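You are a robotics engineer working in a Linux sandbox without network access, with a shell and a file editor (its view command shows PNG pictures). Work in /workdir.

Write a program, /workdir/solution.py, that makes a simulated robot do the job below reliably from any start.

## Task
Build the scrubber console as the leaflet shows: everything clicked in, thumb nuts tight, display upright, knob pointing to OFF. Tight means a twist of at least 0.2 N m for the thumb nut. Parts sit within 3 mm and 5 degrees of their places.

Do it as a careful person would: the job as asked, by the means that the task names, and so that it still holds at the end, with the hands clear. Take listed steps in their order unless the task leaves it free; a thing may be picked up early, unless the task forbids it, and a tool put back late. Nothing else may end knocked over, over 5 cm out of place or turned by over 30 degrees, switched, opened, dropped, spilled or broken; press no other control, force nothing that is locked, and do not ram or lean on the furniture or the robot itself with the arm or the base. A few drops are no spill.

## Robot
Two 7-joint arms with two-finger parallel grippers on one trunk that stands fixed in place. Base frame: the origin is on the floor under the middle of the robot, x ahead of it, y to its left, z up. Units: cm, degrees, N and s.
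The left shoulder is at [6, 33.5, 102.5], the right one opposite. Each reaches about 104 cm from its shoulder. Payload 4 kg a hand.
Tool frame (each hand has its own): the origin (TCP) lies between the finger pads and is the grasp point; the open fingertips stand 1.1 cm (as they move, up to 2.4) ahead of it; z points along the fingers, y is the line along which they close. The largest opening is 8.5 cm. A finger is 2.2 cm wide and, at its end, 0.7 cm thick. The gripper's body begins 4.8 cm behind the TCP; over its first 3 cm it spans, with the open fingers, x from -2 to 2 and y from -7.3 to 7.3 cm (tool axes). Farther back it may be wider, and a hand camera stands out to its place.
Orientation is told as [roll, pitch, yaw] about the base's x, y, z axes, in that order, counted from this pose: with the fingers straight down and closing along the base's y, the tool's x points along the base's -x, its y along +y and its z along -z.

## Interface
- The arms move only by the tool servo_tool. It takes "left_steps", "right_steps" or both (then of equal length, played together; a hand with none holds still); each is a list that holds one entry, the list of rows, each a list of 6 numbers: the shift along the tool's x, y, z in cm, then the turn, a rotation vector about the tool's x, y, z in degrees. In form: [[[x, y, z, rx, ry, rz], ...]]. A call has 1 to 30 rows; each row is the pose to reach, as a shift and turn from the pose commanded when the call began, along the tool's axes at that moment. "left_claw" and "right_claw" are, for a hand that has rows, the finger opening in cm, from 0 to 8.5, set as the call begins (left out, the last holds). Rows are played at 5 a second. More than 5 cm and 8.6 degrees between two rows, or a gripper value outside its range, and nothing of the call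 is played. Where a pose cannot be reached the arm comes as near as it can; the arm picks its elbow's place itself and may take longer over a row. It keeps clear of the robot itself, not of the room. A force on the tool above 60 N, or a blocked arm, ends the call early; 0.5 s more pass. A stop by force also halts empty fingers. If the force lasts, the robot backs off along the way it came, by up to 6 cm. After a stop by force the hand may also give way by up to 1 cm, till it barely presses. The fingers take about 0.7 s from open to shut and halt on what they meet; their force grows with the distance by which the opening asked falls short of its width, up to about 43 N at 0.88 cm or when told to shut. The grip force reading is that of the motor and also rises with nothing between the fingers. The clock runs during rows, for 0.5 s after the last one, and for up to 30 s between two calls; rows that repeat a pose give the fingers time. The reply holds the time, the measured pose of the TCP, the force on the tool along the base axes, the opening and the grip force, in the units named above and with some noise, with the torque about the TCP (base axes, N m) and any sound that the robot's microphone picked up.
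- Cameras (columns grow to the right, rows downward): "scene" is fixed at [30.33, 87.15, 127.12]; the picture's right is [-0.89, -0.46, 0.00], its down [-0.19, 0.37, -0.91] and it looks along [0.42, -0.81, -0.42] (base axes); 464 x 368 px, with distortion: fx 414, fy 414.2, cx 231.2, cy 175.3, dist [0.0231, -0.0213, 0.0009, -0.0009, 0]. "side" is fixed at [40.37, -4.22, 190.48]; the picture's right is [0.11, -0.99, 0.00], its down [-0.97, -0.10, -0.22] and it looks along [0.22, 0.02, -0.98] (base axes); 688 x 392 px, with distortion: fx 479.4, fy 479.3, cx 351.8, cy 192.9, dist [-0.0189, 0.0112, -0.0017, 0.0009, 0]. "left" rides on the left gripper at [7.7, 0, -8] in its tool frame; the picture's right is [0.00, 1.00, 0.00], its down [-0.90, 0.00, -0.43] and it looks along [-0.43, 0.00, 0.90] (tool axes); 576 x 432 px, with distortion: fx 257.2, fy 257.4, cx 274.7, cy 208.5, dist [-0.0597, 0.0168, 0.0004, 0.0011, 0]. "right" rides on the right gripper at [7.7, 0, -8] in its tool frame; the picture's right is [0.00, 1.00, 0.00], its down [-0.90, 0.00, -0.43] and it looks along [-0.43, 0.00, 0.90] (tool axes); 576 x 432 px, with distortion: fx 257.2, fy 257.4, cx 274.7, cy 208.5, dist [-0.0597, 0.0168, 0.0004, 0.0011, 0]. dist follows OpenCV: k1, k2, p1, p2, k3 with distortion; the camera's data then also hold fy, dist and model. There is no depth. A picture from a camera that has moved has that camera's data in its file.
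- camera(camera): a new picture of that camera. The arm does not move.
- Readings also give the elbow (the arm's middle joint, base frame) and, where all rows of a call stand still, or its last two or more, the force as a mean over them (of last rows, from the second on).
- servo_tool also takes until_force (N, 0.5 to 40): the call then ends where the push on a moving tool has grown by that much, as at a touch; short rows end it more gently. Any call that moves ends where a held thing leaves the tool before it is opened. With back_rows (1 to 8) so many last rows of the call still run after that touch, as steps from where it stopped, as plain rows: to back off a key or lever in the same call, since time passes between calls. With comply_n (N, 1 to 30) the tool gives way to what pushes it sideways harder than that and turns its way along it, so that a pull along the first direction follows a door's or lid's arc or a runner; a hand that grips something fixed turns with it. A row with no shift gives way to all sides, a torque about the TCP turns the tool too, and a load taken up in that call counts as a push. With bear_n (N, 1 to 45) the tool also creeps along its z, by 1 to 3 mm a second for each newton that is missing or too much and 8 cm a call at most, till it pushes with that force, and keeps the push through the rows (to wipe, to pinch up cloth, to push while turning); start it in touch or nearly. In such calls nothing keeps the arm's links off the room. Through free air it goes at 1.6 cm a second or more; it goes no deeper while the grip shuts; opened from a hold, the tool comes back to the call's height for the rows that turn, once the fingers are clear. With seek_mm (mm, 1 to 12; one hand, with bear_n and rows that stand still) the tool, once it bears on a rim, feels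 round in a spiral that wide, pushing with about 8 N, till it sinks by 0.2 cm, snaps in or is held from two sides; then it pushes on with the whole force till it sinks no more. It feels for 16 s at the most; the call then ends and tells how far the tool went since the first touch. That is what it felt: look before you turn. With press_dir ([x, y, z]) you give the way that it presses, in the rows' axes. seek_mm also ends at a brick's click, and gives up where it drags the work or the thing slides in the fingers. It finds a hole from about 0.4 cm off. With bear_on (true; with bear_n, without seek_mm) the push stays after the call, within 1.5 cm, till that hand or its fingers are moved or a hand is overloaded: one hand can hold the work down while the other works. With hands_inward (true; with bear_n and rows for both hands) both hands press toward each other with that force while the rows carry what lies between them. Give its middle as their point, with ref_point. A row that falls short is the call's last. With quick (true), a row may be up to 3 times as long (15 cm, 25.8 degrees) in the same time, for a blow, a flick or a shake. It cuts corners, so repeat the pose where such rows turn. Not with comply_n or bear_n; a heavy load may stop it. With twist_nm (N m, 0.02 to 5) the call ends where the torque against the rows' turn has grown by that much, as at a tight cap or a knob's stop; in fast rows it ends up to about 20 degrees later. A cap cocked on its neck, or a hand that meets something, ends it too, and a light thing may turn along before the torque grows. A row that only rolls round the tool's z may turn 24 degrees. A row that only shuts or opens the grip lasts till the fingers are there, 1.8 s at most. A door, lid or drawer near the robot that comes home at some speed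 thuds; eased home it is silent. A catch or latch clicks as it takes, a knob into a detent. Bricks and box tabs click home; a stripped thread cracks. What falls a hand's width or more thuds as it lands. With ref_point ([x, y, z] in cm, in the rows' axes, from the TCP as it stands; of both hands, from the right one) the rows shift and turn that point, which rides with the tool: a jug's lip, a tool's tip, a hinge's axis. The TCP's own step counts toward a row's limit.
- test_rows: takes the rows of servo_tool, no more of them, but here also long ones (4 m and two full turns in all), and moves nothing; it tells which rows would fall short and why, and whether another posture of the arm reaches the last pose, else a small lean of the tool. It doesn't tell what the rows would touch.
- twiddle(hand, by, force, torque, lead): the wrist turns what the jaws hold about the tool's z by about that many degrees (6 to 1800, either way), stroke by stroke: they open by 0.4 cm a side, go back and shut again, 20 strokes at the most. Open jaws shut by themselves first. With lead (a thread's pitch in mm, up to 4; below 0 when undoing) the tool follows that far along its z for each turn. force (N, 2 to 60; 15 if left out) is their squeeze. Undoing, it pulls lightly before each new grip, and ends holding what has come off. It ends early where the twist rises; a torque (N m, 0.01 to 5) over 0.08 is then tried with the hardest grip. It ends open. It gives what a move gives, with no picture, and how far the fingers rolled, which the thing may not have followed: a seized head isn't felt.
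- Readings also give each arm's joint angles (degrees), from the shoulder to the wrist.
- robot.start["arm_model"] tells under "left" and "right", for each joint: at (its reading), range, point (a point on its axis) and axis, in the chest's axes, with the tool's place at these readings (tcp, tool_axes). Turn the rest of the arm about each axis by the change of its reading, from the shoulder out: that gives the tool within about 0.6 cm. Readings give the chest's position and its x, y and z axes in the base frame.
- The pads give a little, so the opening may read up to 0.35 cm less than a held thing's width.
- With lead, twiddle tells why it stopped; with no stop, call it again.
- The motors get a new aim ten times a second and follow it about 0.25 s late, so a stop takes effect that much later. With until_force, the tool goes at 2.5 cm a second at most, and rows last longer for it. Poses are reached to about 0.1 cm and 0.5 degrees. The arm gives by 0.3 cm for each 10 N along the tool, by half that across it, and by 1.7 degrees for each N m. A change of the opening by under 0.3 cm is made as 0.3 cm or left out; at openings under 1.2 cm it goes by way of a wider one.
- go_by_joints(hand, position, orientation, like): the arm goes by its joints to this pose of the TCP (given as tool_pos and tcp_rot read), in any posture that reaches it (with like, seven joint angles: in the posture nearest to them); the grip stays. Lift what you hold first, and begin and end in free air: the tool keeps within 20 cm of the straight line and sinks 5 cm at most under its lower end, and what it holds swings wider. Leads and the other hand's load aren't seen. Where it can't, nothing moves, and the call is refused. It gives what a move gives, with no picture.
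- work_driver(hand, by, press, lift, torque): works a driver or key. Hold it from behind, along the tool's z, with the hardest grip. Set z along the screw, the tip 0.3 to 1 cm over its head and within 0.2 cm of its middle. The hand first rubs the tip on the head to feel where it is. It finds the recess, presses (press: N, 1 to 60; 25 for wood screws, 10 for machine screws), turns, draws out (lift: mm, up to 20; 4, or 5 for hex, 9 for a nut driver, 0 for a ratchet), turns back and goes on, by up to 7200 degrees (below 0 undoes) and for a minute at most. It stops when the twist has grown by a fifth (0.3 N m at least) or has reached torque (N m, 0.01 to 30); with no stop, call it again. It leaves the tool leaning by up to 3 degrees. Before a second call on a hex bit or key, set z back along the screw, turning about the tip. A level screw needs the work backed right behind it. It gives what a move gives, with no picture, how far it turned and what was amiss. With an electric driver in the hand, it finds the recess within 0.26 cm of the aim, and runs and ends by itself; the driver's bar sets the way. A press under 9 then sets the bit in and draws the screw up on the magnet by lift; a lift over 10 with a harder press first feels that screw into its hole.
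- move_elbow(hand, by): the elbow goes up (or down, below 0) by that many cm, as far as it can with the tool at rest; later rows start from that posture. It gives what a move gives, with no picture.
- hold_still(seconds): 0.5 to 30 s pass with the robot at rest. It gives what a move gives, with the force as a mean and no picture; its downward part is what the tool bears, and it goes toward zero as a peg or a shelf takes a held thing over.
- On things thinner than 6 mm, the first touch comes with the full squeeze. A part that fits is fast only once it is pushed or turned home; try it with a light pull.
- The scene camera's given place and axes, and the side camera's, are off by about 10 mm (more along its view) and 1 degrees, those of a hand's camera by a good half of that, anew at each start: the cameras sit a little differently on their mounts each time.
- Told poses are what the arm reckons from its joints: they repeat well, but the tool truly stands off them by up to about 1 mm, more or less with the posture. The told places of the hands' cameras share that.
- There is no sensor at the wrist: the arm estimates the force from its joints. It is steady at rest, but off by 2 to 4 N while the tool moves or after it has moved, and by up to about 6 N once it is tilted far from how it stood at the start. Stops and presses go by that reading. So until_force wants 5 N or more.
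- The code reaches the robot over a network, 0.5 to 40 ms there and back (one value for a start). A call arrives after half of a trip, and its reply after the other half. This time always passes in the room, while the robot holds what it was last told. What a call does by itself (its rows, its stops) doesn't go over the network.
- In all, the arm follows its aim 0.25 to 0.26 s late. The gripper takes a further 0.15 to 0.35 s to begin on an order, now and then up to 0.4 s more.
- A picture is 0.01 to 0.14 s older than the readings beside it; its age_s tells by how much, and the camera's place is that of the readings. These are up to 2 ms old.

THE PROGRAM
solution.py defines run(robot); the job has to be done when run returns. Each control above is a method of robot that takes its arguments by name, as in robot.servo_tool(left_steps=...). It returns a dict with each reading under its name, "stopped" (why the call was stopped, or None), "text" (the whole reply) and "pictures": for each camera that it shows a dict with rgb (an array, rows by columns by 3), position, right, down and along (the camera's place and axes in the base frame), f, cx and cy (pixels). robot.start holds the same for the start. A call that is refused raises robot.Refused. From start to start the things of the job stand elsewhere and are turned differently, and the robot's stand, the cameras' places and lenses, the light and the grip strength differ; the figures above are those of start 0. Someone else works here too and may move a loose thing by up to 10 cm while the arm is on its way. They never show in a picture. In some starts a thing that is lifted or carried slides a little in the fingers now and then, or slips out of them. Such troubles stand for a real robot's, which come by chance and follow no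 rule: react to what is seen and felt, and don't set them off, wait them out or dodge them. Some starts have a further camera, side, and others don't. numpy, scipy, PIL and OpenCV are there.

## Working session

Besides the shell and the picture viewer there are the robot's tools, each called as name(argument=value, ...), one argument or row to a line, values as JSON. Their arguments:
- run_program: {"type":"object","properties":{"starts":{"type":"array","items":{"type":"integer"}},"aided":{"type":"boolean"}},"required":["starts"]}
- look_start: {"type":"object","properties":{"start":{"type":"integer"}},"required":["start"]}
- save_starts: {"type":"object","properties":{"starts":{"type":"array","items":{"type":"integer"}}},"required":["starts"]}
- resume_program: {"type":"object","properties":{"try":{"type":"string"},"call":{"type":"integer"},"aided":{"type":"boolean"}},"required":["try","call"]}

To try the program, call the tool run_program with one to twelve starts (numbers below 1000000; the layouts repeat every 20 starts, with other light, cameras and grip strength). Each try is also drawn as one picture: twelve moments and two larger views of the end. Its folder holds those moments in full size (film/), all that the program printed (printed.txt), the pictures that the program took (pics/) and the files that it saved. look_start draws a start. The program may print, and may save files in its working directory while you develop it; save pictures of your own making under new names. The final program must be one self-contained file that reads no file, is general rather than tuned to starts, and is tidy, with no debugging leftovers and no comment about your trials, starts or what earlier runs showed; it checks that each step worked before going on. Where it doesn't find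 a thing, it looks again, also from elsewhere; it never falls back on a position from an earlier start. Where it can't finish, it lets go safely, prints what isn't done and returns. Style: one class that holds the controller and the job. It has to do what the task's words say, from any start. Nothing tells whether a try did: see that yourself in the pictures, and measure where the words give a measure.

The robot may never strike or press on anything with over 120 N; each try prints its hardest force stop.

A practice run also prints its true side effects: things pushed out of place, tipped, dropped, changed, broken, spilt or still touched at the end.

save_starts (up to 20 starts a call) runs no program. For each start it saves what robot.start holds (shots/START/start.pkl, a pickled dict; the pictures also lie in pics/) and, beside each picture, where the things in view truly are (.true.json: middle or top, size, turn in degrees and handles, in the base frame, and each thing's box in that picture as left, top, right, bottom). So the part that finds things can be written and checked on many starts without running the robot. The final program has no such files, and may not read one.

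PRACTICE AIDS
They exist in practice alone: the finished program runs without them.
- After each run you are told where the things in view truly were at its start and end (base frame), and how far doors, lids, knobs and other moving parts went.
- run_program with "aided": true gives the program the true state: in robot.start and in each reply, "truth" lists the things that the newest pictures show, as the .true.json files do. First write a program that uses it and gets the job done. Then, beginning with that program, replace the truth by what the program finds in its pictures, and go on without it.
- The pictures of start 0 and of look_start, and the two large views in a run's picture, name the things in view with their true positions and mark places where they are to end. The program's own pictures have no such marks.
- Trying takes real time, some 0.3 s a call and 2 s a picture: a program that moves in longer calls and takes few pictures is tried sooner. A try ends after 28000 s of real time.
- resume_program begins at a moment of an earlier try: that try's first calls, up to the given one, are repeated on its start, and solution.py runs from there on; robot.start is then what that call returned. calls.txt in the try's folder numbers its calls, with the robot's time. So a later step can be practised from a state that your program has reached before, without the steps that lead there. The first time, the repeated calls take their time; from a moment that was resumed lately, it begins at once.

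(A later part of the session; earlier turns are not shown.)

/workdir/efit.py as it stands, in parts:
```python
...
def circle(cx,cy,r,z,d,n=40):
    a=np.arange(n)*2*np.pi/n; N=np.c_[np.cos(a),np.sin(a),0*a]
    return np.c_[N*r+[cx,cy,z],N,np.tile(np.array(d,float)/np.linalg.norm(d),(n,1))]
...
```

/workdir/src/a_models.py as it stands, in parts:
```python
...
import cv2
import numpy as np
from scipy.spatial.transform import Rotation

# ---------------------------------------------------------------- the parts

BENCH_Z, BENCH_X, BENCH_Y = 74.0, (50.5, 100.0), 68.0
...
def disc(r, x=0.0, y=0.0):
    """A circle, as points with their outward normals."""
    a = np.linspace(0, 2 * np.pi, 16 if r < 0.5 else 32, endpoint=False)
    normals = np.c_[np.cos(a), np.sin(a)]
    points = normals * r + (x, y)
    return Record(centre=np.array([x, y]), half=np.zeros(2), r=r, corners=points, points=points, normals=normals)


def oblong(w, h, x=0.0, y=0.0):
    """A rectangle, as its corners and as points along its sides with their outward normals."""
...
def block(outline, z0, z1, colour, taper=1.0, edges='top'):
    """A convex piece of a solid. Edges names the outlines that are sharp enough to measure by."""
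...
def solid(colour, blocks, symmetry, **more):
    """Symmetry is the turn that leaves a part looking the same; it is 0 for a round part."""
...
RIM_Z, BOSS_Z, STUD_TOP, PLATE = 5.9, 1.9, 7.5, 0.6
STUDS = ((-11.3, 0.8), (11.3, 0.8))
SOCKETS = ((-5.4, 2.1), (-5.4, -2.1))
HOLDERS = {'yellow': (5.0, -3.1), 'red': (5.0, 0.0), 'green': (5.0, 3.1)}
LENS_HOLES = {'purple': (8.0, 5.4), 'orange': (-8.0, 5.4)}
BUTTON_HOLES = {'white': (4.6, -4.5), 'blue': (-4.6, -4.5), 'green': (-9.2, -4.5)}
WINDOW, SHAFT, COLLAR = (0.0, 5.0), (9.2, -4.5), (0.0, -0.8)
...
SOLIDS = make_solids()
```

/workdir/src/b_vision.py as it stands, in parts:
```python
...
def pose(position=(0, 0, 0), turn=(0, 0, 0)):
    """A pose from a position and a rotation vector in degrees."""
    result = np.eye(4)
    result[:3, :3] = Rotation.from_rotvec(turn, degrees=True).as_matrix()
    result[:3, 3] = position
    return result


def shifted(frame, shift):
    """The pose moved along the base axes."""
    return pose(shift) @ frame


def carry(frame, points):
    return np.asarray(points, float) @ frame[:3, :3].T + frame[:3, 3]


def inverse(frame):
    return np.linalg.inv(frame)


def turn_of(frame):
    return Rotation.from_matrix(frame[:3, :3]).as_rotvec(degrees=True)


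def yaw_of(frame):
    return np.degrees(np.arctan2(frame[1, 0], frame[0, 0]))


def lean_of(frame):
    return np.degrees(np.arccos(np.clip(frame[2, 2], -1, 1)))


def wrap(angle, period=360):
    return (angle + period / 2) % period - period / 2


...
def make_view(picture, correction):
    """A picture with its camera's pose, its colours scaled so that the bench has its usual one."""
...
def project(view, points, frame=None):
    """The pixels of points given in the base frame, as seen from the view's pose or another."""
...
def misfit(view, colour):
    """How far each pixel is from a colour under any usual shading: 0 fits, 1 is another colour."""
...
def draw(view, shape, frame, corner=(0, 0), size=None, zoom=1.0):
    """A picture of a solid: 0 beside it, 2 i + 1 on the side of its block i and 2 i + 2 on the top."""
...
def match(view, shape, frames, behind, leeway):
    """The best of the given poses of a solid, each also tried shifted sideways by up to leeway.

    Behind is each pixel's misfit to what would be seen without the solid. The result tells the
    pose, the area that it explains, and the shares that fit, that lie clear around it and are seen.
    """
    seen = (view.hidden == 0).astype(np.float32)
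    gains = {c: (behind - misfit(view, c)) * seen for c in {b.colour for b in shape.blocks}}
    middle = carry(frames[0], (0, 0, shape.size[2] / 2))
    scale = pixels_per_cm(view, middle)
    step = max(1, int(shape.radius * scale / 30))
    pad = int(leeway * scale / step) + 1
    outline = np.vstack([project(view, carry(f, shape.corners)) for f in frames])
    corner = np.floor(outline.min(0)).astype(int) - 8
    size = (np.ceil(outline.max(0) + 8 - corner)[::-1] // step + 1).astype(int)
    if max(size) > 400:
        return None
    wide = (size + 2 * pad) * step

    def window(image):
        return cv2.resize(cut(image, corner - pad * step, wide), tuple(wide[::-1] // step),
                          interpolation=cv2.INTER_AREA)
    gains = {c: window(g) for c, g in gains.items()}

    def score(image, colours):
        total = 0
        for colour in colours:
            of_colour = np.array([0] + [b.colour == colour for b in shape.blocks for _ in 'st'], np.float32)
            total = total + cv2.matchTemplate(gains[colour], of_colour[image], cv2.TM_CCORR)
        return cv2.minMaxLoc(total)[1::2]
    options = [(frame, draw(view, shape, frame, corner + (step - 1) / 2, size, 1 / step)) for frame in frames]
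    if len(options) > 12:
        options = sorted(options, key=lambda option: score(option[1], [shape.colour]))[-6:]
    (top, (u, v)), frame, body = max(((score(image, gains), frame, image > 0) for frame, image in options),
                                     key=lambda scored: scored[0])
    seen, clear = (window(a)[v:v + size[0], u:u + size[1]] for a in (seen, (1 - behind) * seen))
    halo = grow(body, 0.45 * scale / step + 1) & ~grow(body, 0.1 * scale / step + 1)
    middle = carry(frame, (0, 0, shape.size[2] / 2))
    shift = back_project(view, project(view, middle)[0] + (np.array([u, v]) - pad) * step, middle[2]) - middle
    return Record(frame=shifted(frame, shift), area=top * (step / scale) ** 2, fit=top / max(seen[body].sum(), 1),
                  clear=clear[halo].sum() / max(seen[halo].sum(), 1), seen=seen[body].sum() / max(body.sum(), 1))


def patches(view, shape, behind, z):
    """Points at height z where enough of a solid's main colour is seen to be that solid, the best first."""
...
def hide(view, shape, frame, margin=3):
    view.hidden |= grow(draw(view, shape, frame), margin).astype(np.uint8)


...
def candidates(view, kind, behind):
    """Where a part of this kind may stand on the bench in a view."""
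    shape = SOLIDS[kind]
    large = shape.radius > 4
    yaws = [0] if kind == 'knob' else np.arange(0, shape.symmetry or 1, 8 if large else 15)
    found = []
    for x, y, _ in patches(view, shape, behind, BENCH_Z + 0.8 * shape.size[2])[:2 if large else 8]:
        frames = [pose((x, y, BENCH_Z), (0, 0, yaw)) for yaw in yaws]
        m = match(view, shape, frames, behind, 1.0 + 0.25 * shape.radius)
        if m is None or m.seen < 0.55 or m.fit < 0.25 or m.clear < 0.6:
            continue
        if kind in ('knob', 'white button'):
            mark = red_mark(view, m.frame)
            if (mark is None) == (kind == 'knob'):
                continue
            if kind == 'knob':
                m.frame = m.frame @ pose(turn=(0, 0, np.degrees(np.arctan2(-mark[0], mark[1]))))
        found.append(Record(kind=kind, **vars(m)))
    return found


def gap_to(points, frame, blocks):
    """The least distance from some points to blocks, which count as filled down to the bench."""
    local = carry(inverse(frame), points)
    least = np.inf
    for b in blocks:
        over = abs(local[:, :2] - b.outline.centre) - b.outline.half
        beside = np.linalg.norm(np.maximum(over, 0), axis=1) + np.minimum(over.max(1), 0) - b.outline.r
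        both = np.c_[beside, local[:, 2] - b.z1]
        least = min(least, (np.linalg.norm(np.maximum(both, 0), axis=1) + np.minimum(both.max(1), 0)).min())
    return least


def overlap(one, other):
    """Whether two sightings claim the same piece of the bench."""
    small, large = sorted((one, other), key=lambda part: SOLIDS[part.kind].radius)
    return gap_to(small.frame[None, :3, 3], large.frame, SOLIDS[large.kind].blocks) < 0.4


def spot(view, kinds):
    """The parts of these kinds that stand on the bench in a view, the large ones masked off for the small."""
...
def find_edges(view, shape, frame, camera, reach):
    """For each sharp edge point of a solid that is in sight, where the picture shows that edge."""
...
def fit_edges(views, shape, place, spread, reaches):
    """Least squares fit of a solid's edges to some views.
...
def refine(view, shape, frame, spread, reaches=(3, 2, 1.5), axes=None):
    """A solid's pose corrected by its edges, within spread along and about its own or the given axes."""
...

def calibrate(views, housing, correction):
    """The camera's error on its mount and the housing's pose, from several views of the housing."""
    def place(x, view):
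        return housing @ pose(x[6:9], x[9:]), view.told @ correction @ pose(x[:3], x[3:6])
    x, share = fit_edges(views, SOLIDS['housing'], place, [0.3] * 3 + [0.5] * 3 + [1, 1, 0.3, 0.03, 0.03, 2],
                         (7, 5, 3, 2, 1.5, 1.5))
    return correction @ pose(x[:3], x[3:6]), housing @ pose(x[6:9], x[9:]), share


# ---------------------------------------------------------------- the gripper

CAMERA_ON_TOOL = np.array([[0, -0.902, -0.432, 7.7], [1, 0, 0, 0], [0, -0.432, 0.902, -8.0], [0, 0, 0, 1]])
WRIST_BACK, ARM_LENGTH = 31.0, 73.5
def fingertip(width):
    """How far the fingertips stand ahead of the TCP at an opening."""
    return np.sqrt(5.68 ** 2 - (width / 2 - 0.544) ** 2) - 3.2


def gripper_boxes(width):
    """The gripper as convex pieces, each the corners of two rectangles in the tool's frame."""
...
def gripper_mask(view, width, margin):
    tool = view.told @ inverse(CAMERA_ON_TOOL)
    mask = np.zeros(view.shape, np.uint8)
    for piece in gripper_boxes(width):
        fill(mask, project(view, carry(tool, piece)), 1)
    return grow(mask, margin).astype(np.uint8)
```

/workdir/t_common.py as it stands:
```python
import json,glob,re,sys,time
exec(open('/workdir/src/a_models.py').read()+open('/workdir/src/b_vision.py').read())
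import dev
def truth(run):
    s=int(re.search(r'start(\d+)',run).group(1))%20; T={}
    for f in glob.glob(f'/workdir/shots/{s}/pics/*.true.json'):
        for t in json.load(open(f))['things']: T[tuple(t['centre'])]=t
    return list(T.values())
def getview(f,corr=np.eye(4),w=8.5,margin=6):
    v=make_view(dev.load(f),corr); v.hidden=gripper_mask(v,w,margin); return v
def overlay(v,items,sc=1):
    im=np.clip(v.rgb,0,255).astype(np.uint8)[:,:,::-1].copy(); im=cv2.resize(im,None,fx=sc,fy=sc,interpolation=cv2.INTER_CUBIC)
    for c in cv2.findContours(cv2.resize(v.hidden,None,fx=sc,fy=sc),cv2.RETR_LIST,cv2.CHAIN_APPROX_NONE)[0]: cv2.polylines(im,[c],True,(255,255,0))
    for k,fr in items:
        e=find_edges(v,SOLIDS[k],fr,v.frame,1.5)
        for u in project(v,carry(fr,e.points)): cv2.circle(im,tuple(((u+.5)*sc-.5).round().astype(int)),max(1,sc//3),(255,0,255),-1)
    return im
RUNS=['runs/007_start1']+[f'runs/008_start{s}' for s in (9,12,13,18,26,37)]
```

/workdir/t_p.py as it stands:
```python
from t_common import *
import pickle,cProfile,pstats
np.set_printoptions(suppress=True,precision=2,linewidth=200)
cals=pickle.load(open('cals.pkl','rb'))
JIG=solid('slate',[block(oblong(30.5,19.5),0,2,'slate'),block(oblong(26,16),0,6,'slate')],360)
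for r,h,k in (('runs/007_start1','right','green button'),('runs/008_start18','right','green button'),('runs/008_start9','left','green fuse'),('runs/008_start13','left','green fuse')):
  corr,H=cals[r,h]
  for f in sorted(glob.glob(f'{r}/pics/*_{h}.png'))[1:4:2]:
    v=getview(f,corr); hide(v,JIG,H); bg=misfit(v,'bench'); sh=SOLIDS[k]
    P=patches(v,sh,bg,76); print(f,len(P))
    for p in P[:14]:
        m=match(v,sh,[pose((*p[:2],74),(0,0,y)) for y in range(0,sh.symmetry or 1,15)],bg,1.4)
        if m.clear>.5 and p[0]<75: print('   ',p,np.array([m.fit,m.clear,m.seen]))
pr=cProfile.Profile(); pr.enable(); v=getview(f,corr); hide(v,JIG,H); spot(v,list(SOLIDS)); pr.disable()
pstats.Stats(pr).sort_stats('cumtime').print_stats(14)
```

```bash
cd /workdir && python - <<'EOF'
s=open('src/b_vision.py').read()
a=s.index("    gains = {c: window(g)"); b=s.index("    seen, clear = (window")
s=s[:a]+'''    grid = [fft.next_fast_len(int(n), real=True) for n in size + 2 * pad]
    spectra = {c: fft.rfft2(window((behind - misfit(view, c)) * seen), grid) for c in {b.colour for b in shape.blocks}}
    masks = {c: np.array([0] + [b.colour == c for b in shape.blocks for _ in range(2)], np.float32) for c in spectra}
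    best = None
    for frame in frames:
        image = draw(view, shape, frame, corner + (step - 1) / 2, size, 1 / step)
        total = fft.irfft2(sum(spectra[c] * fft.rfft2(masks[c][image], grid).conj() for c in spectra), grid)
        _, top, _, at = cv2.minMaxLoc(total[:2 * pad + 1, :2 * pad + 1])
        if best is None or top > best[0]:
            best = top, at, frame, image > 0
    top, (u, v), frame, body = best
'''+s[b:]
s=s.replace("    gains = {c: (behind - misfit(view, c)) * seen for c in {b.colour for b in shape.blocks}}\n","")
s=s.replace("step = max(1, int(shape.radius * scale / 30))","step = max(1, int(shape.radius * scale / 40))")
s=s.replace("8 if large else 15","6 if large else 12")
open('src/b_vision.py','w').write(s)
s=open('src/a_models.py').read()
s=s.replace("import numpy as np\n","import numpy as np\nfrom scipy import fft\nfrom scipy.optimize import least_squares\n")
open('src/a_models.py','w').write(s)
EOF
python t_p.py | grep -v '^$' | sed -n 13,26p
```

```text
    [53.99 24.42 76.  ] [0.58 0.88 0.5 ]
         262164 function calls in 1.463 seconds
   Ordered by: cumulative time
   List reduced from 208 to 14 due to restriction <14>
   ncalls  tottime  percall  cumtime  percall filename:lineno(function)
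        1    0.001    0.001    1.441    1.441 <string>:375(spot)
       15    0.001    0.000    1.369    0.091 <string>:336(candidates)
       27    0.074    0.003    1.210    0.045 <string>:267(match)
      310    0.027    0.000    0.426    0.001 <string>:243(draw)
       92    0.135    0.001    0.382    0.004 <string>:225(misfit)
     1997    0.165    0.000    0.290    0.000 <string>:202(project)
      299    0.010    0.000    0.264    0.001 {built-in method builtins.sum}
     1489    0.057    0.000    0.254    0.000 <string>:294(<genexpr>)
```

```bash
cd /workdir && python - <<'EOF'
s=open('src/b_vision.py').read()
a=s.index("def calibrate"); b=s.index("# ---------------------------------------------------------------- the gripper")
s=s[:a]+'''def find_housing(view):
    """The housing's pose as one view shows it, or None."""
    shape, behind = SOLIDS['housing'], misfit(view, 'bench')
    options = [match(view, shape, [pose((x, y, BENCH_Z), (0, 0, yaw)) for yaw in range(-135, -44, 3)], behind, 4)
               for x, y, _ in patches(view, shape, behind, BENCH_Z + RIM_Z)[:3]]
    fits = [refine(view, shape, m.frame, (1, 1, 0.5, 0.3, 0.3, 2), (8, 5, 3, 2)) for m in options if m]
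    frame, share = max(fits, key=lambda fit: fit[1], default=(None, 0))
    return frame if share > 0.7 else None


def calibrate(views, sightings):
    """The camera's error on its mount and the housing's pose, from its poses as some views show it."""
    shape, level = SOLIDS['housing'], pose(sightings[0][:3, 3], (0, 0, yaw_of(sightings[0])))
    spread = np.array([0.5] * 3 + [0.7] * 3 + [1, 1, 0.5, 0.03, 0.03, 2])

    def place(x, view):
        return level @ pose(x[6:9], x[9:]), view.told @ pose(x[:3], x[3:6])

    def disagreement(x):
        rows = [0.1 * x / spread]
        for view, sighting in zip(views, sightings):
            housing, camera = place(x, view)
            seen = camera @ inverse(view.frame) @ sighting
            rows.append((carry(seen, shape.corners[:8]) - carry(housing, shape.corners[:8])).ravel())
        return np.concatenate(rows)
    rough = least_squares(disagreement, np.zeros(12)).x
    x, share = fit_edges(views, shape, lambda x, view: place(rough + x, view), 0.6 * spread, (7, 5, 3, 2, 1.5, 1.5))
    x += rough
    return pose(x[:3], x[3:6]), level @ pose(x[6:9], x[9:]), share


'''+s[b:]
s+='''

def gripper_points(width):
    """Points all over the gripper, in the tool's frame."""
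    grids = [zoom_array(piece.reshape(2, 2, 2, 3), (3, 2.5, 1.5, 1), order=1) for piece in gripper_boxes(width)]
    return np.reshape(grids, (-1, 3))


def attitude(heading, tilt):
    """The tool with its fingers down and tilted towards the heading, its camera on that side."""
    return pose(turn=(0, 0, heading)) @ pose(turn=(0, -tilt, 0)) @ np.diag([1.0, -1, -1, 1])


def grip_pose(grip, heading, tilt):
    """The tool's pose in a part's frame. The tilted pads hold the part close to their lowest corner."""
    corner = pose((-1.1, 0, fingertip(grip.width)))
    return pose(turn=(0, 0, 90 + heading)) @ shifted(attitude(0, tilt), (-grip.ahead, 0, grip.low)) @ inverse(corner)
'''
open('src/b_vision.py','w').write(s)
s=open('src/a_models.py').read()
s=s.replace("from scipy.optimize","from scipy.ndimage import zoom as zoom_array\nfrom scipy.optimize")
s+='''JIG = solid('slate', [block(oblong(31, 20), 0, 2.6, 'slate'), block(oblong(26, 16), 0, RIM_Z, 'slate')], 360)
WALLS = [block(oblong(*size), 0, RIM_Z, 'rim') for side in (-1, 1)
         for size in ((26, 0.4, 0, 7.8 * side), (0.4, 16, 12.8 * side, 0), (2, 2, 11.3 * side, 0.8))]
WALLS += [block(disc(0.3, *at), 0, STUD_TOP, 'chrome') for at in STUDS] + [block(oblong(26, 16), 0, BOSS_Z, 'rim')]
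'''
open('src/a_models.py','w').write(s)
EOF
cat > src/c_job.py <<'EOF'


# ---------------------------------------------------------------- the job

def task(kind, carrier, at, z, entry, width, low, ahead=0.4, headings=range(-90, 91, 10)):
    """One part to fit.

    Its seat is at (at, z) on the carrier, and its guide begins entry above that. It is gripped where
    it has this width, from one of the headings, with the pads' corner low over its foot and ahead behind its middle.
    """
    return Record(kind=kind, carrier=carrier, seat=pose((*at, z)), entry=entry, shape=SOLIDS[kind],
                  grip=Record(width=width, low=low, ahead=ahead, headings=headings), done=False, frame=None)


def leaflet():
    square = (-90, 0, 90)
    tasks = [task('board', 'housing', (0, 0), BOSS_Z, 1.2, 3.42, 1.0, 0.7, [0])]
    tasks += [task('relay', 'board', at, PLATE, 0.7, 2.8, 1.05, 0.6, square) for at in SOCKETS]
    tasks += [task(colour + ' fuse', 'board', at, PLATE, 0.7, 2.2, 1.05, 0.6, [0]) for colour, at in HOLDERS.items()]
    tasks += [task('fascia', 'housing', (0, 0), RIM_Z, 1.6, 4.2, 0.8)]
    tasks += [task('nut', 'fascia', at, PLATE, 1.0, 2.7, 0.4) for at in STUDS]
    tasks += [task(colour + ' lens', 'fascia', at, -0.6, 1.2, 2.1, 1.35) for colour, at in LENS_HOLES.items()]
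    tasks += [task('display', 'fascia', WINDOW, -0.6, 1.2, 3.4, 1.0, 0.4, (-90, 90))]
    tasks += [task(colour + ' button', 'fascia', at, -0.6, 1.2, 2.9, 1.35) for colour, at in BUTTON_HOLES.items()]
    tasks += [task('knob', 'fascia', SHAFT, 0.78, 1.22, 3.0, 0.4)]
    tasks += [task('stop button', 'fascia', COLLAR, -0.3, 2.0, 3.8, 2.5)]
    return tasks


SIDES = {'left': 1, 'right': -1}
OPEN, SPARE = 8.5, 1.0
LOOK_TILT, CARRY_Z = 25.5, 84.5
REACH = ARM_LENGTH - 1.0
UP = np.array([0, 0, 1.0])


class Setback(Exception):
    """A step that went wrong."""


class ConsoleBuilder:
    def __init__(self, robot):
        self.robot, self.reading = robot, robot.start
        chest, axes = (np.array(robot.start[key]) for key in ('chest position', 'chest axes'))
        self.shoulder = {hand: chest + robot.start['arm_model'][hand]['point'][1] @ axes for hand in SIDES}
        self.mount = {hand: np.eye(4) for hand in SIDES}
        self.housing = {}
        self.tasks = leaflet()
        self.loose = []
        self.busy = None

    # ------------------------------------------------------------ moving

    def tool(self, hand):
        frame = pose(self.reading[hand + '_tool_pos'])
        frame[:3, :3] = Rotation.from_euler('xyz', self.reading[hand + '_tcp_rot'], degrees=True).as_matrix()
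        return frame @ np.diag([-1.0, 1, -1, 1])

    def width(self, hand):
        return self.reading[hand + '_width']

    def play(self, hand, path, opening=None, **options):
        """Takes the tool through the poses of a path; tells whether it got to the end without a stop."""
        if opening is not None:
            options[hand + '_claw'] = float(opening)
        while path:
            steps = [inverse(self.tool(hand)) @ frame for frame in path[:30]]
            turns = [np.linalg.norm(turn_of(step)) for step in steps]
            count = next((i for i, turn in enumerate(turns) if turn > 160), len(steps))
            rows = [np.r_[step[:3, 3], turn_of(step)].tolist() for step in steps[:count]]
            self.reading = self.robot.servo_tool(**{hand + '_steps': [rows]}, **options)
            if self.reading['stopped']:
                return False
            path = path[count:]
        return True

    def move(self, hand, *goals, step=4.5, turn=7.5, wait=0, rest=1, **options):
        """Moves along straight lines through the goals, with rows at rest before and after."""
        path = [self.tool(hand)]
        for goal in goals:
            start = path[-1]
            change = inverse(start) @ goal
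            shift, swing = change[:3, 3], turn_of(change)
            count = int(max(np.linalg.norm(shift) / step, np.linalg.norm(swing) / turn)) + 1
            path += [start @ pose(shift * share, swing * share) for share in np.arange(1, count + 1) / count]
        return self.play(hand, path[:1] * wait + path[1:] + path[-1:] * rest, **options)

    def set_fingers(self, hand, opening):
        self.play(hand, [self.tool(hand)], opening)

    def slack(self, hand, tool):
        """How much further the arm could stretch than this pose asks."""
        return REACH - np.linalg.norm(carry(tool, (0, 0, -WRIST_BACK)) - self.shoulder[hand])

    def within_reach(self, hand, tool):
        """The pose, drawn back towards the shoulder if it is too far out."""
        back = (self.shoulder[hand] - tool[:3, 3]) * (1, 1, 0)
        return shifted(tool, back / np.linalg.norm(back) * max(0, -1.1 * self.slack(hand, tool)))

    def travel(self, hand, goal, hang=3.0, **options):
        """Goes up, across and down to a pose; hang is how far the fingers or their load reach below the TCP."""
        if self.busy not in (None, hand):
            self.park(self.busy)
        self.busy = hand
        here = self.tool(hand)
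        ways = [self.within_reach(hand, shifted(end, UP * (CARRY_Z + hang - end[2, 3]))) if end[2, 3] < CARRY_Z + hang
                else end for end in (here, goal)]
        if not self.move(hand, *ways, goal, rest=2, **options):
            raise Setback(f'the {hand} hand was stopped on its way: {self.reading["stopped"]}')

    def park(self, hand):
        self.busy = None
        self.travel(hand, shifted(attitude(0, LOOK_TILT), (50, 45 * SIDES[hand], 100)))
        self.busy = None

    def turn_hands_out(self):
        """Turns both hands so that their cameras face away from the robot."""
        for hand, side in SIDES.items():
            place = pose((50, 40 * side, 102))
            self.move(hand, *[place @ attitude(180 + turn * side, 0) for turn in (0, 90, 180)])

    # ------------------------------------------------------------ looking

    def look(self, hand):
        self.reading = self.robot.camera(camera=hand)
        view = make_view(self.reading['pictures'][hand], self.mount[hand])
        view.hidden = gripper_mask(view, self.width(hand), 3 if hand in self.housing else 16)
        return view

    def look_from(self, hand, x, y, z, heading=0, tilt=LOOK_TILT):
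        """A view with the camera at a place; y and the heading are mirrored for the right hand."""
        side = SIDES[hand]
        tool = attitude(heading * side, tilt) @ pose(-CAMERA_ON_TOOL[:3, 3])
        self.travel(hand, self.within_reach(hand, shifted(tool, (x, y * side, z))), opening=OPEN)
        return self.look(hand)

    def find_bearings(self, hand):
        """Finds the housing and, from it, how this hand's camera truly sits."""
        views, sightings = [], []
        for place in ((73, 0, 100, 10), (76, 3, 96, -70), (66, 3, 104, -20, 45), (78, 6, 99, -25, 12),
                      (72, 8, 108, 0), (74, -4, 104, -40, 35), (68, 0, 110, 20, 30)):
            view = self.look_from(hand, *place)
            sighting = find_housing(view)
            if sighting is not None:
                views.append(view)
                sightings.append(sighting)
            if len(views) >= 4:
                mount, housing, share = calibrate(views, sightings)
                if share > 0.8:
                    self.mount[hand], self.housing[hand] = mount, housing
                    return
        raise Setback('the housing is not found')

    def wanted(self):
        return [t.kind for t in self.tasks if not t.done]

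    def notice(self, hand, view):
        """Notes the loose parts in a view in place of what was known of them, and returns them."""
        hide(view, JIG, self.housing[hand])
        found = spot(view, self.wanted())
        self.loose = found + [part for part in self.loose if not any(overlap(part, new) for new in found)]
        kinds = [part.kind for part in self.loose]
        self.loose = [part for i, part in enumerate(self.loose) if kinds[:i].count(part.kind) < self.wanted().count(part.kind)]
        return found

    def survey(self, hand):
        for place in ((56, 12, 104), (56, 36, 104), (76, 38, 104)):
            self.notice(hand, self.look_from(hand, *place))

    # ------------------------------------------------------------ planning

    def carrier_frame(self, hand, kind):
        if kind == 'housing':
            return self.housing[hand]
        return self.housing[hand] @ next(t.frame for t in self.tasks if t.kind == kind)

    def obstacles(self, hand, but=None):
        housing = self.housing[hand]
        things = [(housing, WALLS), (housing, JIG.blocks[:1])]
        things += [(housing @ t.frame, t.shape.blocks) for t in self.tasks if t.done]
        things += [(part.frame, SOLIDS[part.kind].blocks) for part in self.loose if part is not but]
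        return [(frame, [b for b in blocks if b.z1 > b.z0]) for frame, blocks in things]

    def room(self, tool, points, obstacles):
        """The gap between the gripper's points and the nearest obstacle."""
        points = carry(tool, points)
        return min([gap_to(points, frame, blocks) for frame, blocks in obstacles
                    if np.linalg.norm(frame[:2, 3] - tool[:2, 3]) < 12 + max(b.outline.half.max() for b in blocks)] + [9])

    def cost(self, hand, tool, points, obstacles):
        """How poor a pose of the tool is to work in; it is infinite out of reach."""
        slack = min(self.slack(hand, shifted(tool, UP * z)) for z in (0, 4))
        if slack < 0:
            return np.inf
        outward = tool[:2, 3] - self.shoulder[hand][:2]
        aside = wrap(yaw_of(tool) - np.degrees(np.arctan2(outward[1], outward[0])))
        room = self.room(tool, points, obstacles)
        return 20 * max(0, 0.15 - room) + 4 * max(0, 0.9 - room) + 0.5 * max(0, 1.5 - slack) + (aside / 80) ** 2

    def plan_fitting(self, hand, task, hold):
        """The best way for a part that is held like this to come to its seat: its cost and its pose on the seat."""
        seat = self.carrier_frame(hand, task.carrier) @ task.seat
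        if task.kind == 'display':
            ways = [(0.1 * lean, pose((0, 0, 0.9), (lean, 0, 0)) @ pose((0, 0, -0.5))) for lean in range(11)]
        elif task.shape.symmetry:
            ways = [(0, np.eye(4))]
        else:
            ways = [(0, pose(turn=(0, 0, heading - yaw_of(seat @ inverse(hold))))) for heading in range(-80, 81, 10)]
        points, obstacles = gripper_points(task.grip.width + SPARE), self.obstacles(hand)
        return min(((extra + self.cost(hand, seat @ way @ inverse(hold), points, obstacles), way) for extra, way in ways),
                   key=lambda option: option[0])

    def plan_grasp(self, task, part):
        """The hand for a part, and its pose in the part's frame."""
        points, options = gripper_points(task.grip.width + SPARE), []
        for hand in SIDES:
            obstacles = self.obstacles(hand, but=part)
            for tilt in range(12, 41, 4):
                fitting = None
                for heading in task.grip.headings:
                    grasp = grip_pose(task.grip, heading, tilt)
                    if fitting is None or task.shape.symmetry:
                        fitting = self.plan_fitting(hand, task, inverse(grasp))[0]
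                    if fitting < np.inf:
                        cost = fitting + self.cost(hand, part.frame @ grasp, points, obstacles)
                        options.append((cost + ((tilt - 18) / 16) ** 2 + 0.2 * (hand != self.busy), hand, grasp))
        cost, hand, grasp = min(options, key=lambda option: option[0], default=(np.inf, None, None))
        if cost == np.inf:
            raise Setback(f'the {task.kind} is out of reach')
        return hand, grasp

    # ------------------------------------------------------------ taking a part

    def locate(self, kind):
        for hand in [None, *SIDES]:
            if hand:
                self.survey(hand)
            parts = [part for part in self.loose if part.kind == kind]
            if parts:
                return parts[0]
        raise Setback(f'the {kind} is not found')

    def square_up(self, hand, part):
        """Turns a part's frame, as far as the part looks the same, towards the way it will sit."""
        off = wrap(yaw_of(part.frame) - yaw_of(self.housing[hand]))
        keep = wrap(off, part.symmetry) if part.symmetry else 0
        part.frame = part.frame @ pose(turn=(0, 0, keep - off))

    def approach(self, task):
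        """Brings a hand over a part of the task's kind and measures the part from there."""
        part = self.locate(task.kind)
        for _ in range(6):
            part.symmetry = task.shape.symmetry
            self.square_up('left', part)
            hand, grasp = self.plan_grasp(task, part)
            self.travel(hand, self.within_reach(hand, shifted(part.frame @ grasp, UP * 5.5)), opening=OPEN)
            view = self.look(hand)
            self.loose.remove(part)
            seen = [p for p in self.notice(hand, view) if p.kind == task.kind]
            if not seen:
                part = self.locate(task.kind)
                continue
            before, part = part, min(seen, key=lambda p: np.linalg.norm(p.frame[:2, 3] - part.frame[:2, 3]))
            part.symmetry = task.shape.symmetry
            self.square_up(hand, part)
            spread = (0.3, 0.3, 0.01, 0.01, 0.01, 8 if task.shape.symmetry else 0.01)
            part.frame, share = refine(view, task.shape, part.frame, spread, (5, 3, 2, 1.5) if task.shape.radius > 4 else (3, 2, 1.5))
            change = inverse(before.frame) @ part.frame
            if np.linalg.norm(change[:2, 3]) < 1.0 and abs(yaw_of(change)) < 15 and self.slack(hand, part.frame @ grasp) > -0.5:
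                return hand, part, grasp
        raise Setback(f'the {task.kind} is not where it was seen')

    def take(self, task):
        """Grips a part. Returns the hand and the part's pose in the tool's frame."""
        hand, part, grasp = self.approach(task)
        goal = part.frame @ grasp
        self.move(hand, shifted(goal, UP * (task.shape.size[2] - task.grip.low + 1.0)), opening=task.grip.width + SPARE, rest=3)
        if not self.move(hand, goal, step=0.4, until_force=8):
            raise Setback(f'the fingers met something at the {task.kind}')
        self.move(hand, goal, rest=0)
        self.set_fingers(hand, 0)
        if abs(self.width(hand) - task.grip.width + 0.15) > 0.3:
            raise Setback(f'the {task.kind} is not gripped well')
        self.loose.remove(part)
        return hand, inverse(self.tool(hand)) @ part.frame

    # ------------------------------------------------------------ fitting a part

    def sight(self, hand, task, hold):
        """From one picture: the held part's pose in the tool's frame and the pose of its seat."""
        view, tool = self.look(hand), self.tool(hand)
        frame, share = refine(view, task.shape, tool @ hold, (0.2, 0.2, 0.03, 0.5, 0.5, 1 if task.shape.symmetry else 0.01))
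        hide(view, task.shape, frame)
        for t in self.tasks:
            if t.done and t.carrier == task.carrier:
                hide(view, t.shape, self.housing[hand] @ t.frame)
        carrier, seen = refine(view, SOLIDS[task.carrier], self.carrier_frame(hand, task.carrier), (0.1, 0.1, 0.03, 0.03, 0.03, 0.3))
        return inverse(tool) @ frame, carrier @ task.seat, share, seen

    def line_up(self, hand, task, hold):
        """Brings the held part just over its seat. Returns the hold and the tool's pose for the seat."""
        way = self.plan_fitting(hand, task, hold)[1]
        goal = self.carrier_frame(hand, task.carrier) @ task.seat @ way @ inverse(hold)
        hang = self.tool(hand)[2, 3] - BENCH_Z
        self.move(hand, shifted(self.tool(hand), UP * 1.5), step=0.5, rest=0)
        self.travel(hand, shifted(goal, UP * (task.entry + 1.5)), hang)
        for _ in range(2):
            hold, seat, share, seen = self.sight(hand, task, hold)
            goal = seat @ way @ inverse(hold)
            self.move(hand, shifted(goal, UP * (task.entry + 0.4)), step=0.5, rest=2)
        return hold, goal

    def give(self, tool, force):
        """The shift by which the arm must be driven on to press down with a force."""
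        return tool[:3, :3] @ (np.array([0.015, 0.015, 0.03]) * (-force * UP @ tool[:3, :3]))

    def fit(self, task):
        hand, hold = self.take(task)
        hold, goal = self.line_up(hand, task, hold)
        self.insert(hand, task, hold, goal)

    def insert(self, hand, task, hold, goal):
        self.move(hand, shifted(goal, -0.3 * UP), step=0.15, until_force=6, rest=0)
        for force in (10, 20, 30):
            self.move(hand, shifted(self.tool(hand), self.give(goal, 10)), step=0.15, rest=2)
        self.move(hand, shifted(self.tool(hand), self.give(goal, -30)), step=0.3, rest=2)
        task.frame = inverse(self.housing[hand]) @ self.tool(hand) @ hold
        task.done = True
        self.set_fingers(hand, task.grip.width + SPARE)
        self.move(hand, shifted(self.tool(hand), UP * 4), step=1)

    def prepare(self):
        self.turn_hands_out()
        for hand in SIDES:
            self.find_bearings(hand)
            self.survey(hand)


EOF
cat > src/z_dev.py <<'EOF'
import pickle, os, time, json, re
np.set_printoptions(suppress=True, precision=2, linewidth=200)
def _f(T): return f'{T[:3,3].round(2)} yaw {yaw_of(T):.1f} lean {lean_of(T):.1f}'
class Spy:
    def __init__(self, robot, n=0): self.r, self.n, self.start, self.Refused, self.quiet, self.b = robot, n, robot.start, robot.Refused, False, None
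    def __getattr__(self, name):
        def call(**kw):
            out = getattr(self.r, name)(**kw); self.n += 1
            h = next((h for h in SIDES if h + '_steps' in kw), kw.get('hand'))
            if h:
                extra = [l for l in out['text'].split('\n') if l and not re.match(r'(clock|left_|right_|chest)', l)]
                rows = kw.get(h + '_steps', [[[]]])[0]
                o = {k.replace(h + '_', ''): (np.round(v, 2).tolist()) for k, v in kw.items() if not k.endswith('steps') and k != 'hand'}
                print(f" #{self.n} {out['clock']} {h[0]} {len(rows)}r {o} -> {out[h+'_tool_pos']} F{out[h+'_ft_force']} M{out[h+'_moment']} w{out[h+'_width']} {extra or ''}")
            return out
        return call
STATE = ('mount', 'housing', 'loose', 'busy')
class Dev(ConsoleBuilder):
    def save(self, **more):
        pickle.dump(dict({k: getattr(self, k) for k in STATE}, tasks=[(t.done, t.frame) for t in self.tasks], shoulder=self.shoulder, **more), open(f'state_{self.robot.n}.pkl', 'wb'))
        print('STATE', self.robot.n)
    def load(self, f):
        d = pickle.load(open(f, 'rb'))
        for k in STATE + ('shoulder',): setattr(self, k, d[k])
        for t, (a, b) in zip(self.tasks, d['tasks']): t.done, t.frame = a, b
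        return d
    def plan_grasp(self, task, part):
        t0 = time.time(); hand, g = super().plan_grasp(task, part)
        print('plan', task.kind, _f(part.frame), hand, f'head {yaw_of(part.frame @ g):.0f} tilt {180 - lean_of(g):.0f} room {self.room(part.frame @ g, gripper_points(task.grip.width + SPARE), self.obstacles(hand, part)):.2f} {time.time() - t0:.1f}s')
        return hand, g
    def look(self, hand):
        self.view = super().look(hand); return self.view
    def show(self, name, items):
        v = self.view; sc = 2
        im = cv2.resize(np.clip(v.rgb, 0, 255).astype(np.uint8)[:, :, ::-1], None, fx=sc, fy=sc, interpolation=cv2.INTER_CUBIC).copy()
        for i, (sh, fr) in enumerate(items):
            v2 = Record(**{**vars(v), 'hidden': gripper_mask(v, self.width(self.busy), 3)}) if i == 0 else v
            e = find_edges(v2, sh, fr, v.frame, 1.5)
            for u in project(v, carry(fr, e.points)): cv2.circle(im, tuple(((u + .5) * sc - .5).round().astype(int)), 1, ((255, 0, 255), (0, 255, 255))[i % 2], -1)
        cv2.imwrite(f'ov_{self.robot.n:03d}_{name.replace(" ", "_")}.jpg', im)
    def sight(self, hand, task, hold):
        out = super().sight(hand, task, hold); T = self.tool(hand)
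        print('sight', task.kind, 'part', _f(T @ out[0]), 'moved', (T @ out[0] - T @ hold)[:3, 3], 'seat', _f(out[1]), 'off', (out[1] - self.carrier_frame(hand, task.carrier) @ task.seat)[:3, 3], 'shares', np.array(out[2:]))
        self.show(task.kind, [(task.shape, T @ out[0]), (SOLIDS[task.carrier], out[1] @ inverse(task.seat))])
        self.watch = out
        return out
    def play(self, hand, path, *a, **k):
        r = super().play(hand, path, *a, **k)
        if getattr(self, 'watch', None) is not None:
            rel = inverse(self.watch[1]) @ self.tool(hand) @ self.watch[0]
            if rel[2, 3] < 2.5 and self.width(hand) < 5: print('      rel', rel[:3, 3], turn_of(rel))
        return r
    def fit(self, task):
        print('=====', task.kind); self.watch = None
        super().fit(task); self.save()
def run(robot):
    cfg = json.load(open('/workdir/cfg.json'))
    if 'arm_model' not in robot.start: robot.start['arm_model'] = pickle.load(open('/workdir/shots/0/start.pkl', 'rb'))['arm_model']
    b = Dev(Spy(robot))
    if robot.start['clock'] > 0:
        b.robot.n = int(re.search(r'state_(\d+)', cfg['state']).group(1)); b.load('/workdir/runs/' + cfg['state'])
    else:
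        b.prepare(); b.save()
        for p in b.loose: print(p.kind, _f(p.frame))
    for t in b.tasks[:cfg['upto']]:
        if not t.done: b.fit(t)
EOF
cat > mk.sh <<'EOF'
#!/bin/sh
# dev build
cd /workdir; cat src/a_models.py src/b_vision.py src/c_job.py src/z_dev.py > solution.py; python -c "import ast;ast.parse(open('solution.py').read())"
[ -n "$1" ] && echo "{\"upto\": $1, \"state\": \"$2\"}" > cfg.json; cat cfg.json
EOF
chmod +x mk.sh; ./mk.sh 3
python - <<'EOF'
exec(open('/workdir/solution.py').read())
import pickle
class R: start=pickle.load(open('shots/0/start.pkl','rb')); Refused=Exception
b=Dev(Spy(R))
for h in SIDES: b.housing[h]=pose((76,0,74),(0,0,-90))
import glob
T={}
for f in glob.glob('/workdir/shots/0/pics/*.true.json'):
    for t in json.load(open(f))['things']: T[tuple(t['centre'])]=t
K={'relay board':['board'],'console fascia':['fascia'],'plug-in relay':['relay']*2,'thumb nut':['nut']*2,'hour display':['display'],'stop button':['stop button'],
 'cartridge fuse':[c+' fuse' for c in HOLDERS],'signal lens':[c+' lens' for c in LENS_HOLES],'push button':[c+' button' for c in BUTTON_HOLES]}
b.loose=[Record(kind=K[t['name']].pop(),frame=pose((*t['centre'][:2],74),(0,0,t['yaw']))) for t in T.values()]+[Record(kind='knob',frame=pose((60,-48,74),(0,0,-34)))]
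for t in b.tasks:
    p=b.locate(t.kind); p.symmetry=t.shape.symmetry; b.square_up('left',p)
    try:
        h,g=b.plan_grasp(t,p); c,w=b.plan_fitting(h,t,inverse(g)); G=b.carrier_frame(h,t.carrier)@t.seat@w@g
        print('      fit cost',round(c,2),_f(G),'slack',round(b.slack(h,G),1),'room',round(b.room(G,gripper_points(t.grip.width+SPARE),b.obstacles(h)),2))
    except Setback as e: print(e)
    t.frame=inverse(b.housing['left'])@b.carrier_frame('left',t.carrier)@t.seat; t.done=True; b.loose.remove(p)
EOF
```

```text
{"upto": 3, "state": ""}
plan board [ 84.4 -31.6  74. ] yaw -108.0 lean 0.0 right head -18 tilt 20 room 9.00 0.1s
      fit cost 2.02 [75.53  0.   79.49] yaw 0.0 lean 160.0 slack 4.2 room 0.42
plan relay [58.2 11.8 74. ] yaw -110.0 lean 0.0 left head -20 tilt 16 room 2.12 0.4s
      fit cost 1.41 [77.89  5.4  80.17] yaw 0.0 lean 164.0 slack 2.8 room 0.57
plan relay [62.4 19.4 74. ] yaw -74.0 lean 0.0 left head 16 tilt 16 room 2.23 0.3s
      fit cost 1.42 [73.69  5.4  80.17] yaw 0.0 lean 164.0 slack 6.6 room 0.57
plan yellow fuse [56.9 23.7 74. ] yaw -105.0 lean 0.0 left head -15 tilt 16 room 3.47 0.1s
      fit cost 1.58 [72.68 -5.   80.21] yaw 0.0 lean 164.0 slack 2.4 room 0.54
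plan red fuse [56.6 32.  74. ] yaw -100.0 lean 0.0 left head -10 tilt 24 room 2.52 0.1s
      fit cost 1.58 [75.41 -5.   80.24] yaw 0.0 lean 156.0 slack 3.6 room 0.54
plan green fuse [61.6 34.6 74. ] yaw -82.0 lean 0.0 left head 8 tilt 28 room 5.21 0.1s
      fit cost 1.58 [78.32 -5.   80.23] yaw 0.0 lean 152.0 slack 2.9 room 0.53
plan fascia [77.4 34.1 74. ] yaw -108.0 lean 0.0 left head -18 tilt 20 room 9.00 1.3s
      fit cost 0.1 [75.86  0.   83.2 ] yaw 0.0 lean 160.0 slack 3.7 room 1.89
plan nut [ 67.5 -18.5  74. ] yaw -90.0 lean 0.0 right head 80 tilt 28 room 1.21 2.6s
      fit cost 1.67 [76.31 11.02 83.56] yaw 30.0 lean 152.0 slack 3.0 room 0.48
plan nut [ 54.8 -24.8  74. ] yaw -90.0 lean 0.0 right head 10 tilt 16 room 3.31 1.6s
      fit cost 1.64 [ 76.79 -11.3   83.53] yaw 20.0 lean 164.0 slack 5.6 room 0.49
plan purple lens [53.9 -7.2 74. ] yaw -90.0 lean 0.0 right head 30 tilt 20 room 2.59 1.2s
      fit cost 2.75 [81.21 -8.07 83.34] yaw 20.0 lean 160.0 slack 2.7 room 0.21
plan orange lens [ 62.5 -16.1  74. ] yaw -90.0 lean 0.0 left head -30 tilt 20 room 0.93 1.1s
      fit cost 2.75 [81.21  8.07 83.34] yaw -20.0 lean 160.0 slack 3.0 room 0.21
plan display [57.   1.8 74. ] yaw -76.0 lean 0.0 left head -76 tilt 40 room 5.13 0.1s
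      fit cost 13.13 [80.53  1.08 83.18] yaw -97.5 lean 139.2 slack 0.5 room -0.17
plan white button [ 71.8 -38.3  74. ] yaw -90.0 lean 0.0 right head -0 tilt 16 room 2.74 2.1s
      fit cost 2.6 [71.49 -4.6  83.27] yaw 20.0 lean 164.0 slack 8.2 room 0.25
plan blue button [ 61.4 -23.1  74. ] yaw -90.0 lean 0.0 right head 10 tilt 16 room 2.44 2.5s
      fit cost 2.6 [71.49  4.6  83.27] yaw 30.0 lean 164.0 slack 4.2 room 0.25
plan green button [ 60.7 -29.9  74. ] yaw -90.0 lean 0.0 right head -0 tilt 20 room 6.71 2.0s
      fit cost 2.61 [71.34  9.11 83.29] yaw 30.0 lean 160.0 slack 4.1 room 0.25
plan knob [ 60. -48.  74.] yaw -34.0 lean 0.0 right head 26 tilt 16 room 9.00 2.4s
      fit cost 1.26 [71.5  -9.2  83.69] yaw -30.0 lean 164.0 slack 6.5 room 0.68
plan stop button [ 70.8 -29.5  74. ] yaw -90.0 lean 0.0 right head -0 tilt 16 room 9.00 2.3s
      fit cost 0.7 [75.22  0.01 84.63] yaw 30.0 lean 164.0 slack 2.8 room 0.73
```

```bash
cd /workdir && python - <<'EOF'
s=open('src/b_vision.py').read()
a=s.index("def gap_to"); b=s.index("def overlap")
s=s[:a]+'''def gaps(points, frame, blocks):
    """The least distance from some points to each block, which counts as filled down to the bench."""
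    local = carry(inverse(frame), points)
    result = []
    for b in blocks:
        over = abs(local[:, :2] - b.outline.centre) - b.outline.half
        beside = np.linalg.norm(np.maximum(over, 0), axis=1) + np.minimum(over.max(1), 0) - b.outline.r
        both = np.c_[beside, local[:, 2] - b.z1]
        result.append((np.linalg.norm(np.maximum(both, 0), axis=1) + np.minimum(both.max(1), 0)).min())
    return result


'''+s[b:]
s=s.replace("return gap_to(small.frame[None, :3, 3], large.frame, SOLIDS[large.kind].blocks) < 0.4","return min(gaps(small.frame[None, :3, 3], large.frame, SOLIDS[large.kind].blocks)) < 0.4")
open('src/b_vision.py','w').write(s)
s=open('src/c_job.py').read()
a=s.index("    def room("); b=s.index("    def cost(")
s=s[:a]+'''    def room(self, tool, points, obstacles):
        """The gaps between the gripper's points and the obstacles near it."""
        points = carry(tool, points)
        return np.array([gap for frame, blocks in obstacles for gap in gaps(points, frame, blocks)
                         if np.linalg.norm(frame[:2, 3] - tool[:2, 3]) < 12 + blocks[0].outline.half.max()] + [9])

'''+s[b:]
s=s.replace("""        return 20 * max(0, 0.15 - room) + 4 * max(0, 0.9 - room) + 0.5 * max(0, 1.5 - slack) + (aside / 80) ** 2""","""        crowding = np.sum(20 * np.maximum(0.15 - room, 0) + 3 * np.maximum(0.9 - room, 0))
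        return crowding + 0.5 * max(0, 1.5 - slack) + (aside / 80) ** 2""")
s=s.replace("""        return np.array([gap for frame, blocks in obstacles for gap in gaps(points, frame, blocks)
                         if np.linalg.norm(frame[:2, 3] - tool[:2, 3]) < 12 + blocks[0].outline.half.max()] + [9])""","""        return np.array([gap for frame, blocks in obstacles
                         if np.linalg.norm(frame[:2, 3] - tool[:2, 3]) < 12 + blocks[0].outline.half.max()
                         for gap in gaps(points, frame, blocks)] + [9])""")
open('src/c_job.py','w').write(s)
s=open('src/z_dev.py').read()
s=s.replace("self.obstacles(hand, part)):.2f}","self.obstacles(hand, part)).min():.2f}")
open('src/z_dev.py','w').write(s)
EOF
./mk.sh 4
```

```text
{"upto": 4, "state": ""}
```

run_program(
  starts=[0],
)

```text
start 0: the program crashed; ended at 18 s after 6 calls; force stops 0; side effects: none; picture: runs/009_start0/film.png
truly, at the start (base frame, cm): relay board middle [84.4, -31.6, 75.2], turned -108.0 degrees; console fascia middle [77.4, 34.1, 75.0], turned -108.0 degrees; plug-in relay middle [58.2, 11.8, 75.3], turned -110.0 degrees; plug-in relay middle [62.4, 19.4, 75.3], turned -74.0 degrees; cartridge fuse middle [61.6, 34.6, 75.2], turned -82.0 degrees; cartridge fuse middle [56.6, 32.0, 75.2], turned -100.0 degrees; cartridge fuse middle [56.9, 23.7, 75.2], turned -105.0 degrees; thumb nut middle [67.5, -18.5, 74.7], turned -119.0 degrees; thumb nut middle [54.8, -24.8, 74.7], turned -101.0 degrees; push button middle [60.7, -29.9, 75.2], turned -128.0 degrees; push button middle [61.4, -23.1, 75.2], turned -99.0 degrees; push button middle [71.8, -38.3, 75.2], turned -51.0 degrees; signal lens middle [62.5, -16.1, 75.3], turned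 -98.0 degrees; signal lens middle [53.9, -7.2, 75.3], turned -64.0 degrees; stop button middle [70.8, -29.5, 76.0], turned -82.0 degrees; hour display middle [57.0, 1.8, 75.0], turned -76.0 degrees
truly, at the end (base frame, cm): relay board middle [84.4, -31.6, 75.2], turned -108.0 degrees; console fascia middle [77.4, 34.1, 75.0], turned -108.0 degrees; plug-in relay middle [58.2, 11.8, 75.3], turned -110.0 degrees; plug-in relay middle [62.4, 19.4, 75.3], turned -74.0 degrees; cartridge fuse middle [61.6, 34.6, 75.2], turned -82.0 degrees; cartridge fuse middle [56.6, 32.0, 75.2], turned -100.0 degrees; cartridge fuse middle [56.9, 23.7, 75.2], turned -105.0 degrees; thumb nut middle [67.5, -18.5, 74.7], turned -119.0 degrees; thumb nut middle [54.8, -24.8, 74.7], turned -101.0 degrees; push button middle [60.7, -29.9, 75.2], turned -128.0 degrees; push button middle [61.4, -23.1, 75.2], turned -99.0 degrees; push button middle [71.8, -38.3, 75.2], turned -51.0 degrees; signal lens middle [62.5, -16.1, 75.3], turned -98.0 degrees; signal lens middle [53.9, -7.2, 75.3], turned -64.0 degrees; stop button middle [70.8, -29.5, 76.0], turned -82.0 degrees; hour display middle [57.0, 1.8, 75.0], turned -76.0 degrees
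 #1 6.0 l 27r {} -> [50.0, 40.02, 102.0] F[-0.6, -0.7, 0.0] M[0.14, -0.04, 0.07] w8.51 ["left joints allow a turn about the tool's z of: [200.0, -260.0]"]
 #2 7.3 l 4r {} -> [49.96, 39.97, 101.97] F[-0.9, 0.0, 0.6] M[0.02, -0.12, 0.04] w8.51 ["left joints allow a turn about the tool's z of: [220.0, -240.0]"]
 #3 12.9 r 25r {} -> [50.02, -40.05, 101.99] F[0.6, 0.0, 1.7] M[0.04, 0.05, 0.05] w8.51 ["right joints allow a turn about the tool's z of: [210.0, -200.0]"]
 #4 14.2 r 4r {} -> [50.01, -39.94, 102.01] F[0.3, -1.4, 0.8] M[0.17, 0.04, -0.02] w8.51 ["right joints allow a turn about the tool's z of: [190.0, -220.0]"]
 #5 17.7 l 15r {'claw': 8.5} -> [69.79, -0.51, 89.48] F[-1.4, -0.4, 1.1] M[0.03, 0.08, 0.06] w8.51 ["left joints allow a turn about the tool's z of: [250.0, -160.0]"]
Traceback (most recent call last):
  File "solution.py", line 946, in run
    b.prepare(); b.save()
    ~~~~~~~~~^^
  File "solution.py", line 880, in prepare
    self.find_bearings(hand)
    ~~~~~~~~~~~~~~~~~~^^^^^^
  File "solution.py", line 685, in find_bearings
    view = self.look_from(hand, *place)
  File "solution.py", line 678, in look_from
    return self.look(hand)
           ~~~~~~~~~^^^^^^
  File "solution.py", line 915, in look
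    self.view = super().look(hand); return self.view
                ~~~~~~~~~~~~^^^^^^
  File "solution.py", line 670, in look
    view.hidden = gripper_mask(view, self.width(hand), 3 if hand in self.housing else 16)
                                     ~~~~~~~~~~^^^^^^
  File "solution.py", line 603, in width
    return self.reading[hand + '_width']
           ~~~~~~~~~~~~^^^^^^^^^^^^^^^^^
KeyError: 'left_width'
```

```bash
cd /workdir && cat runs/009_start0/pics/006_left.json; python - <<'EOF'
s=open('src/c_job.py').read()
s=s.replace("""        self.reading = self.robot.camera(camera=hand)
        view = make_view(self.reading['pictures'][hand], self.mount[hand])""","""        view = make_view(self.robot.camera(camera=hand)['pictures'][hand], self.mount[hand])""")
open('src/c_job.py','w').write(s)
s=open('src/z_dev.py').read()
s=s.replace("def _f(T)","""import builtins
_log = None
def print(*a):
    global _log
    _log = _log or open('log.txt', 'w'); builtins.print(*a, file=_log, flush=True)
def _f(T)""",1)
s=s.replace("re.match(r'(clock|left_|right_|chest)', l)","re.match(r'(clock|left_|right_|chest|(left|right) joints allow)', l)")
s=s.replace("            if h:\n","            if name == 'camera' and self.n < 8: print(list(out), out['text'])\n            if h:\n")
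s=s.replace("self.view = super().look(hand); return self.view","""self.view = super().look(hand); e = inverse(self.tool(hand)) @ self.view.told
        print('   cam on tool', e[:3, 3].round(3), turn_of(inverse(CAMERA_ON_TOOL) @ e)); return self.view""")
open('src/z_dev.py','w').write(s)
EOF
./mk.sh 4
```

```text
{"upto": 4, "state": ""}cat: runs/009_start0/pics/006_left.json: No such file or directory
```

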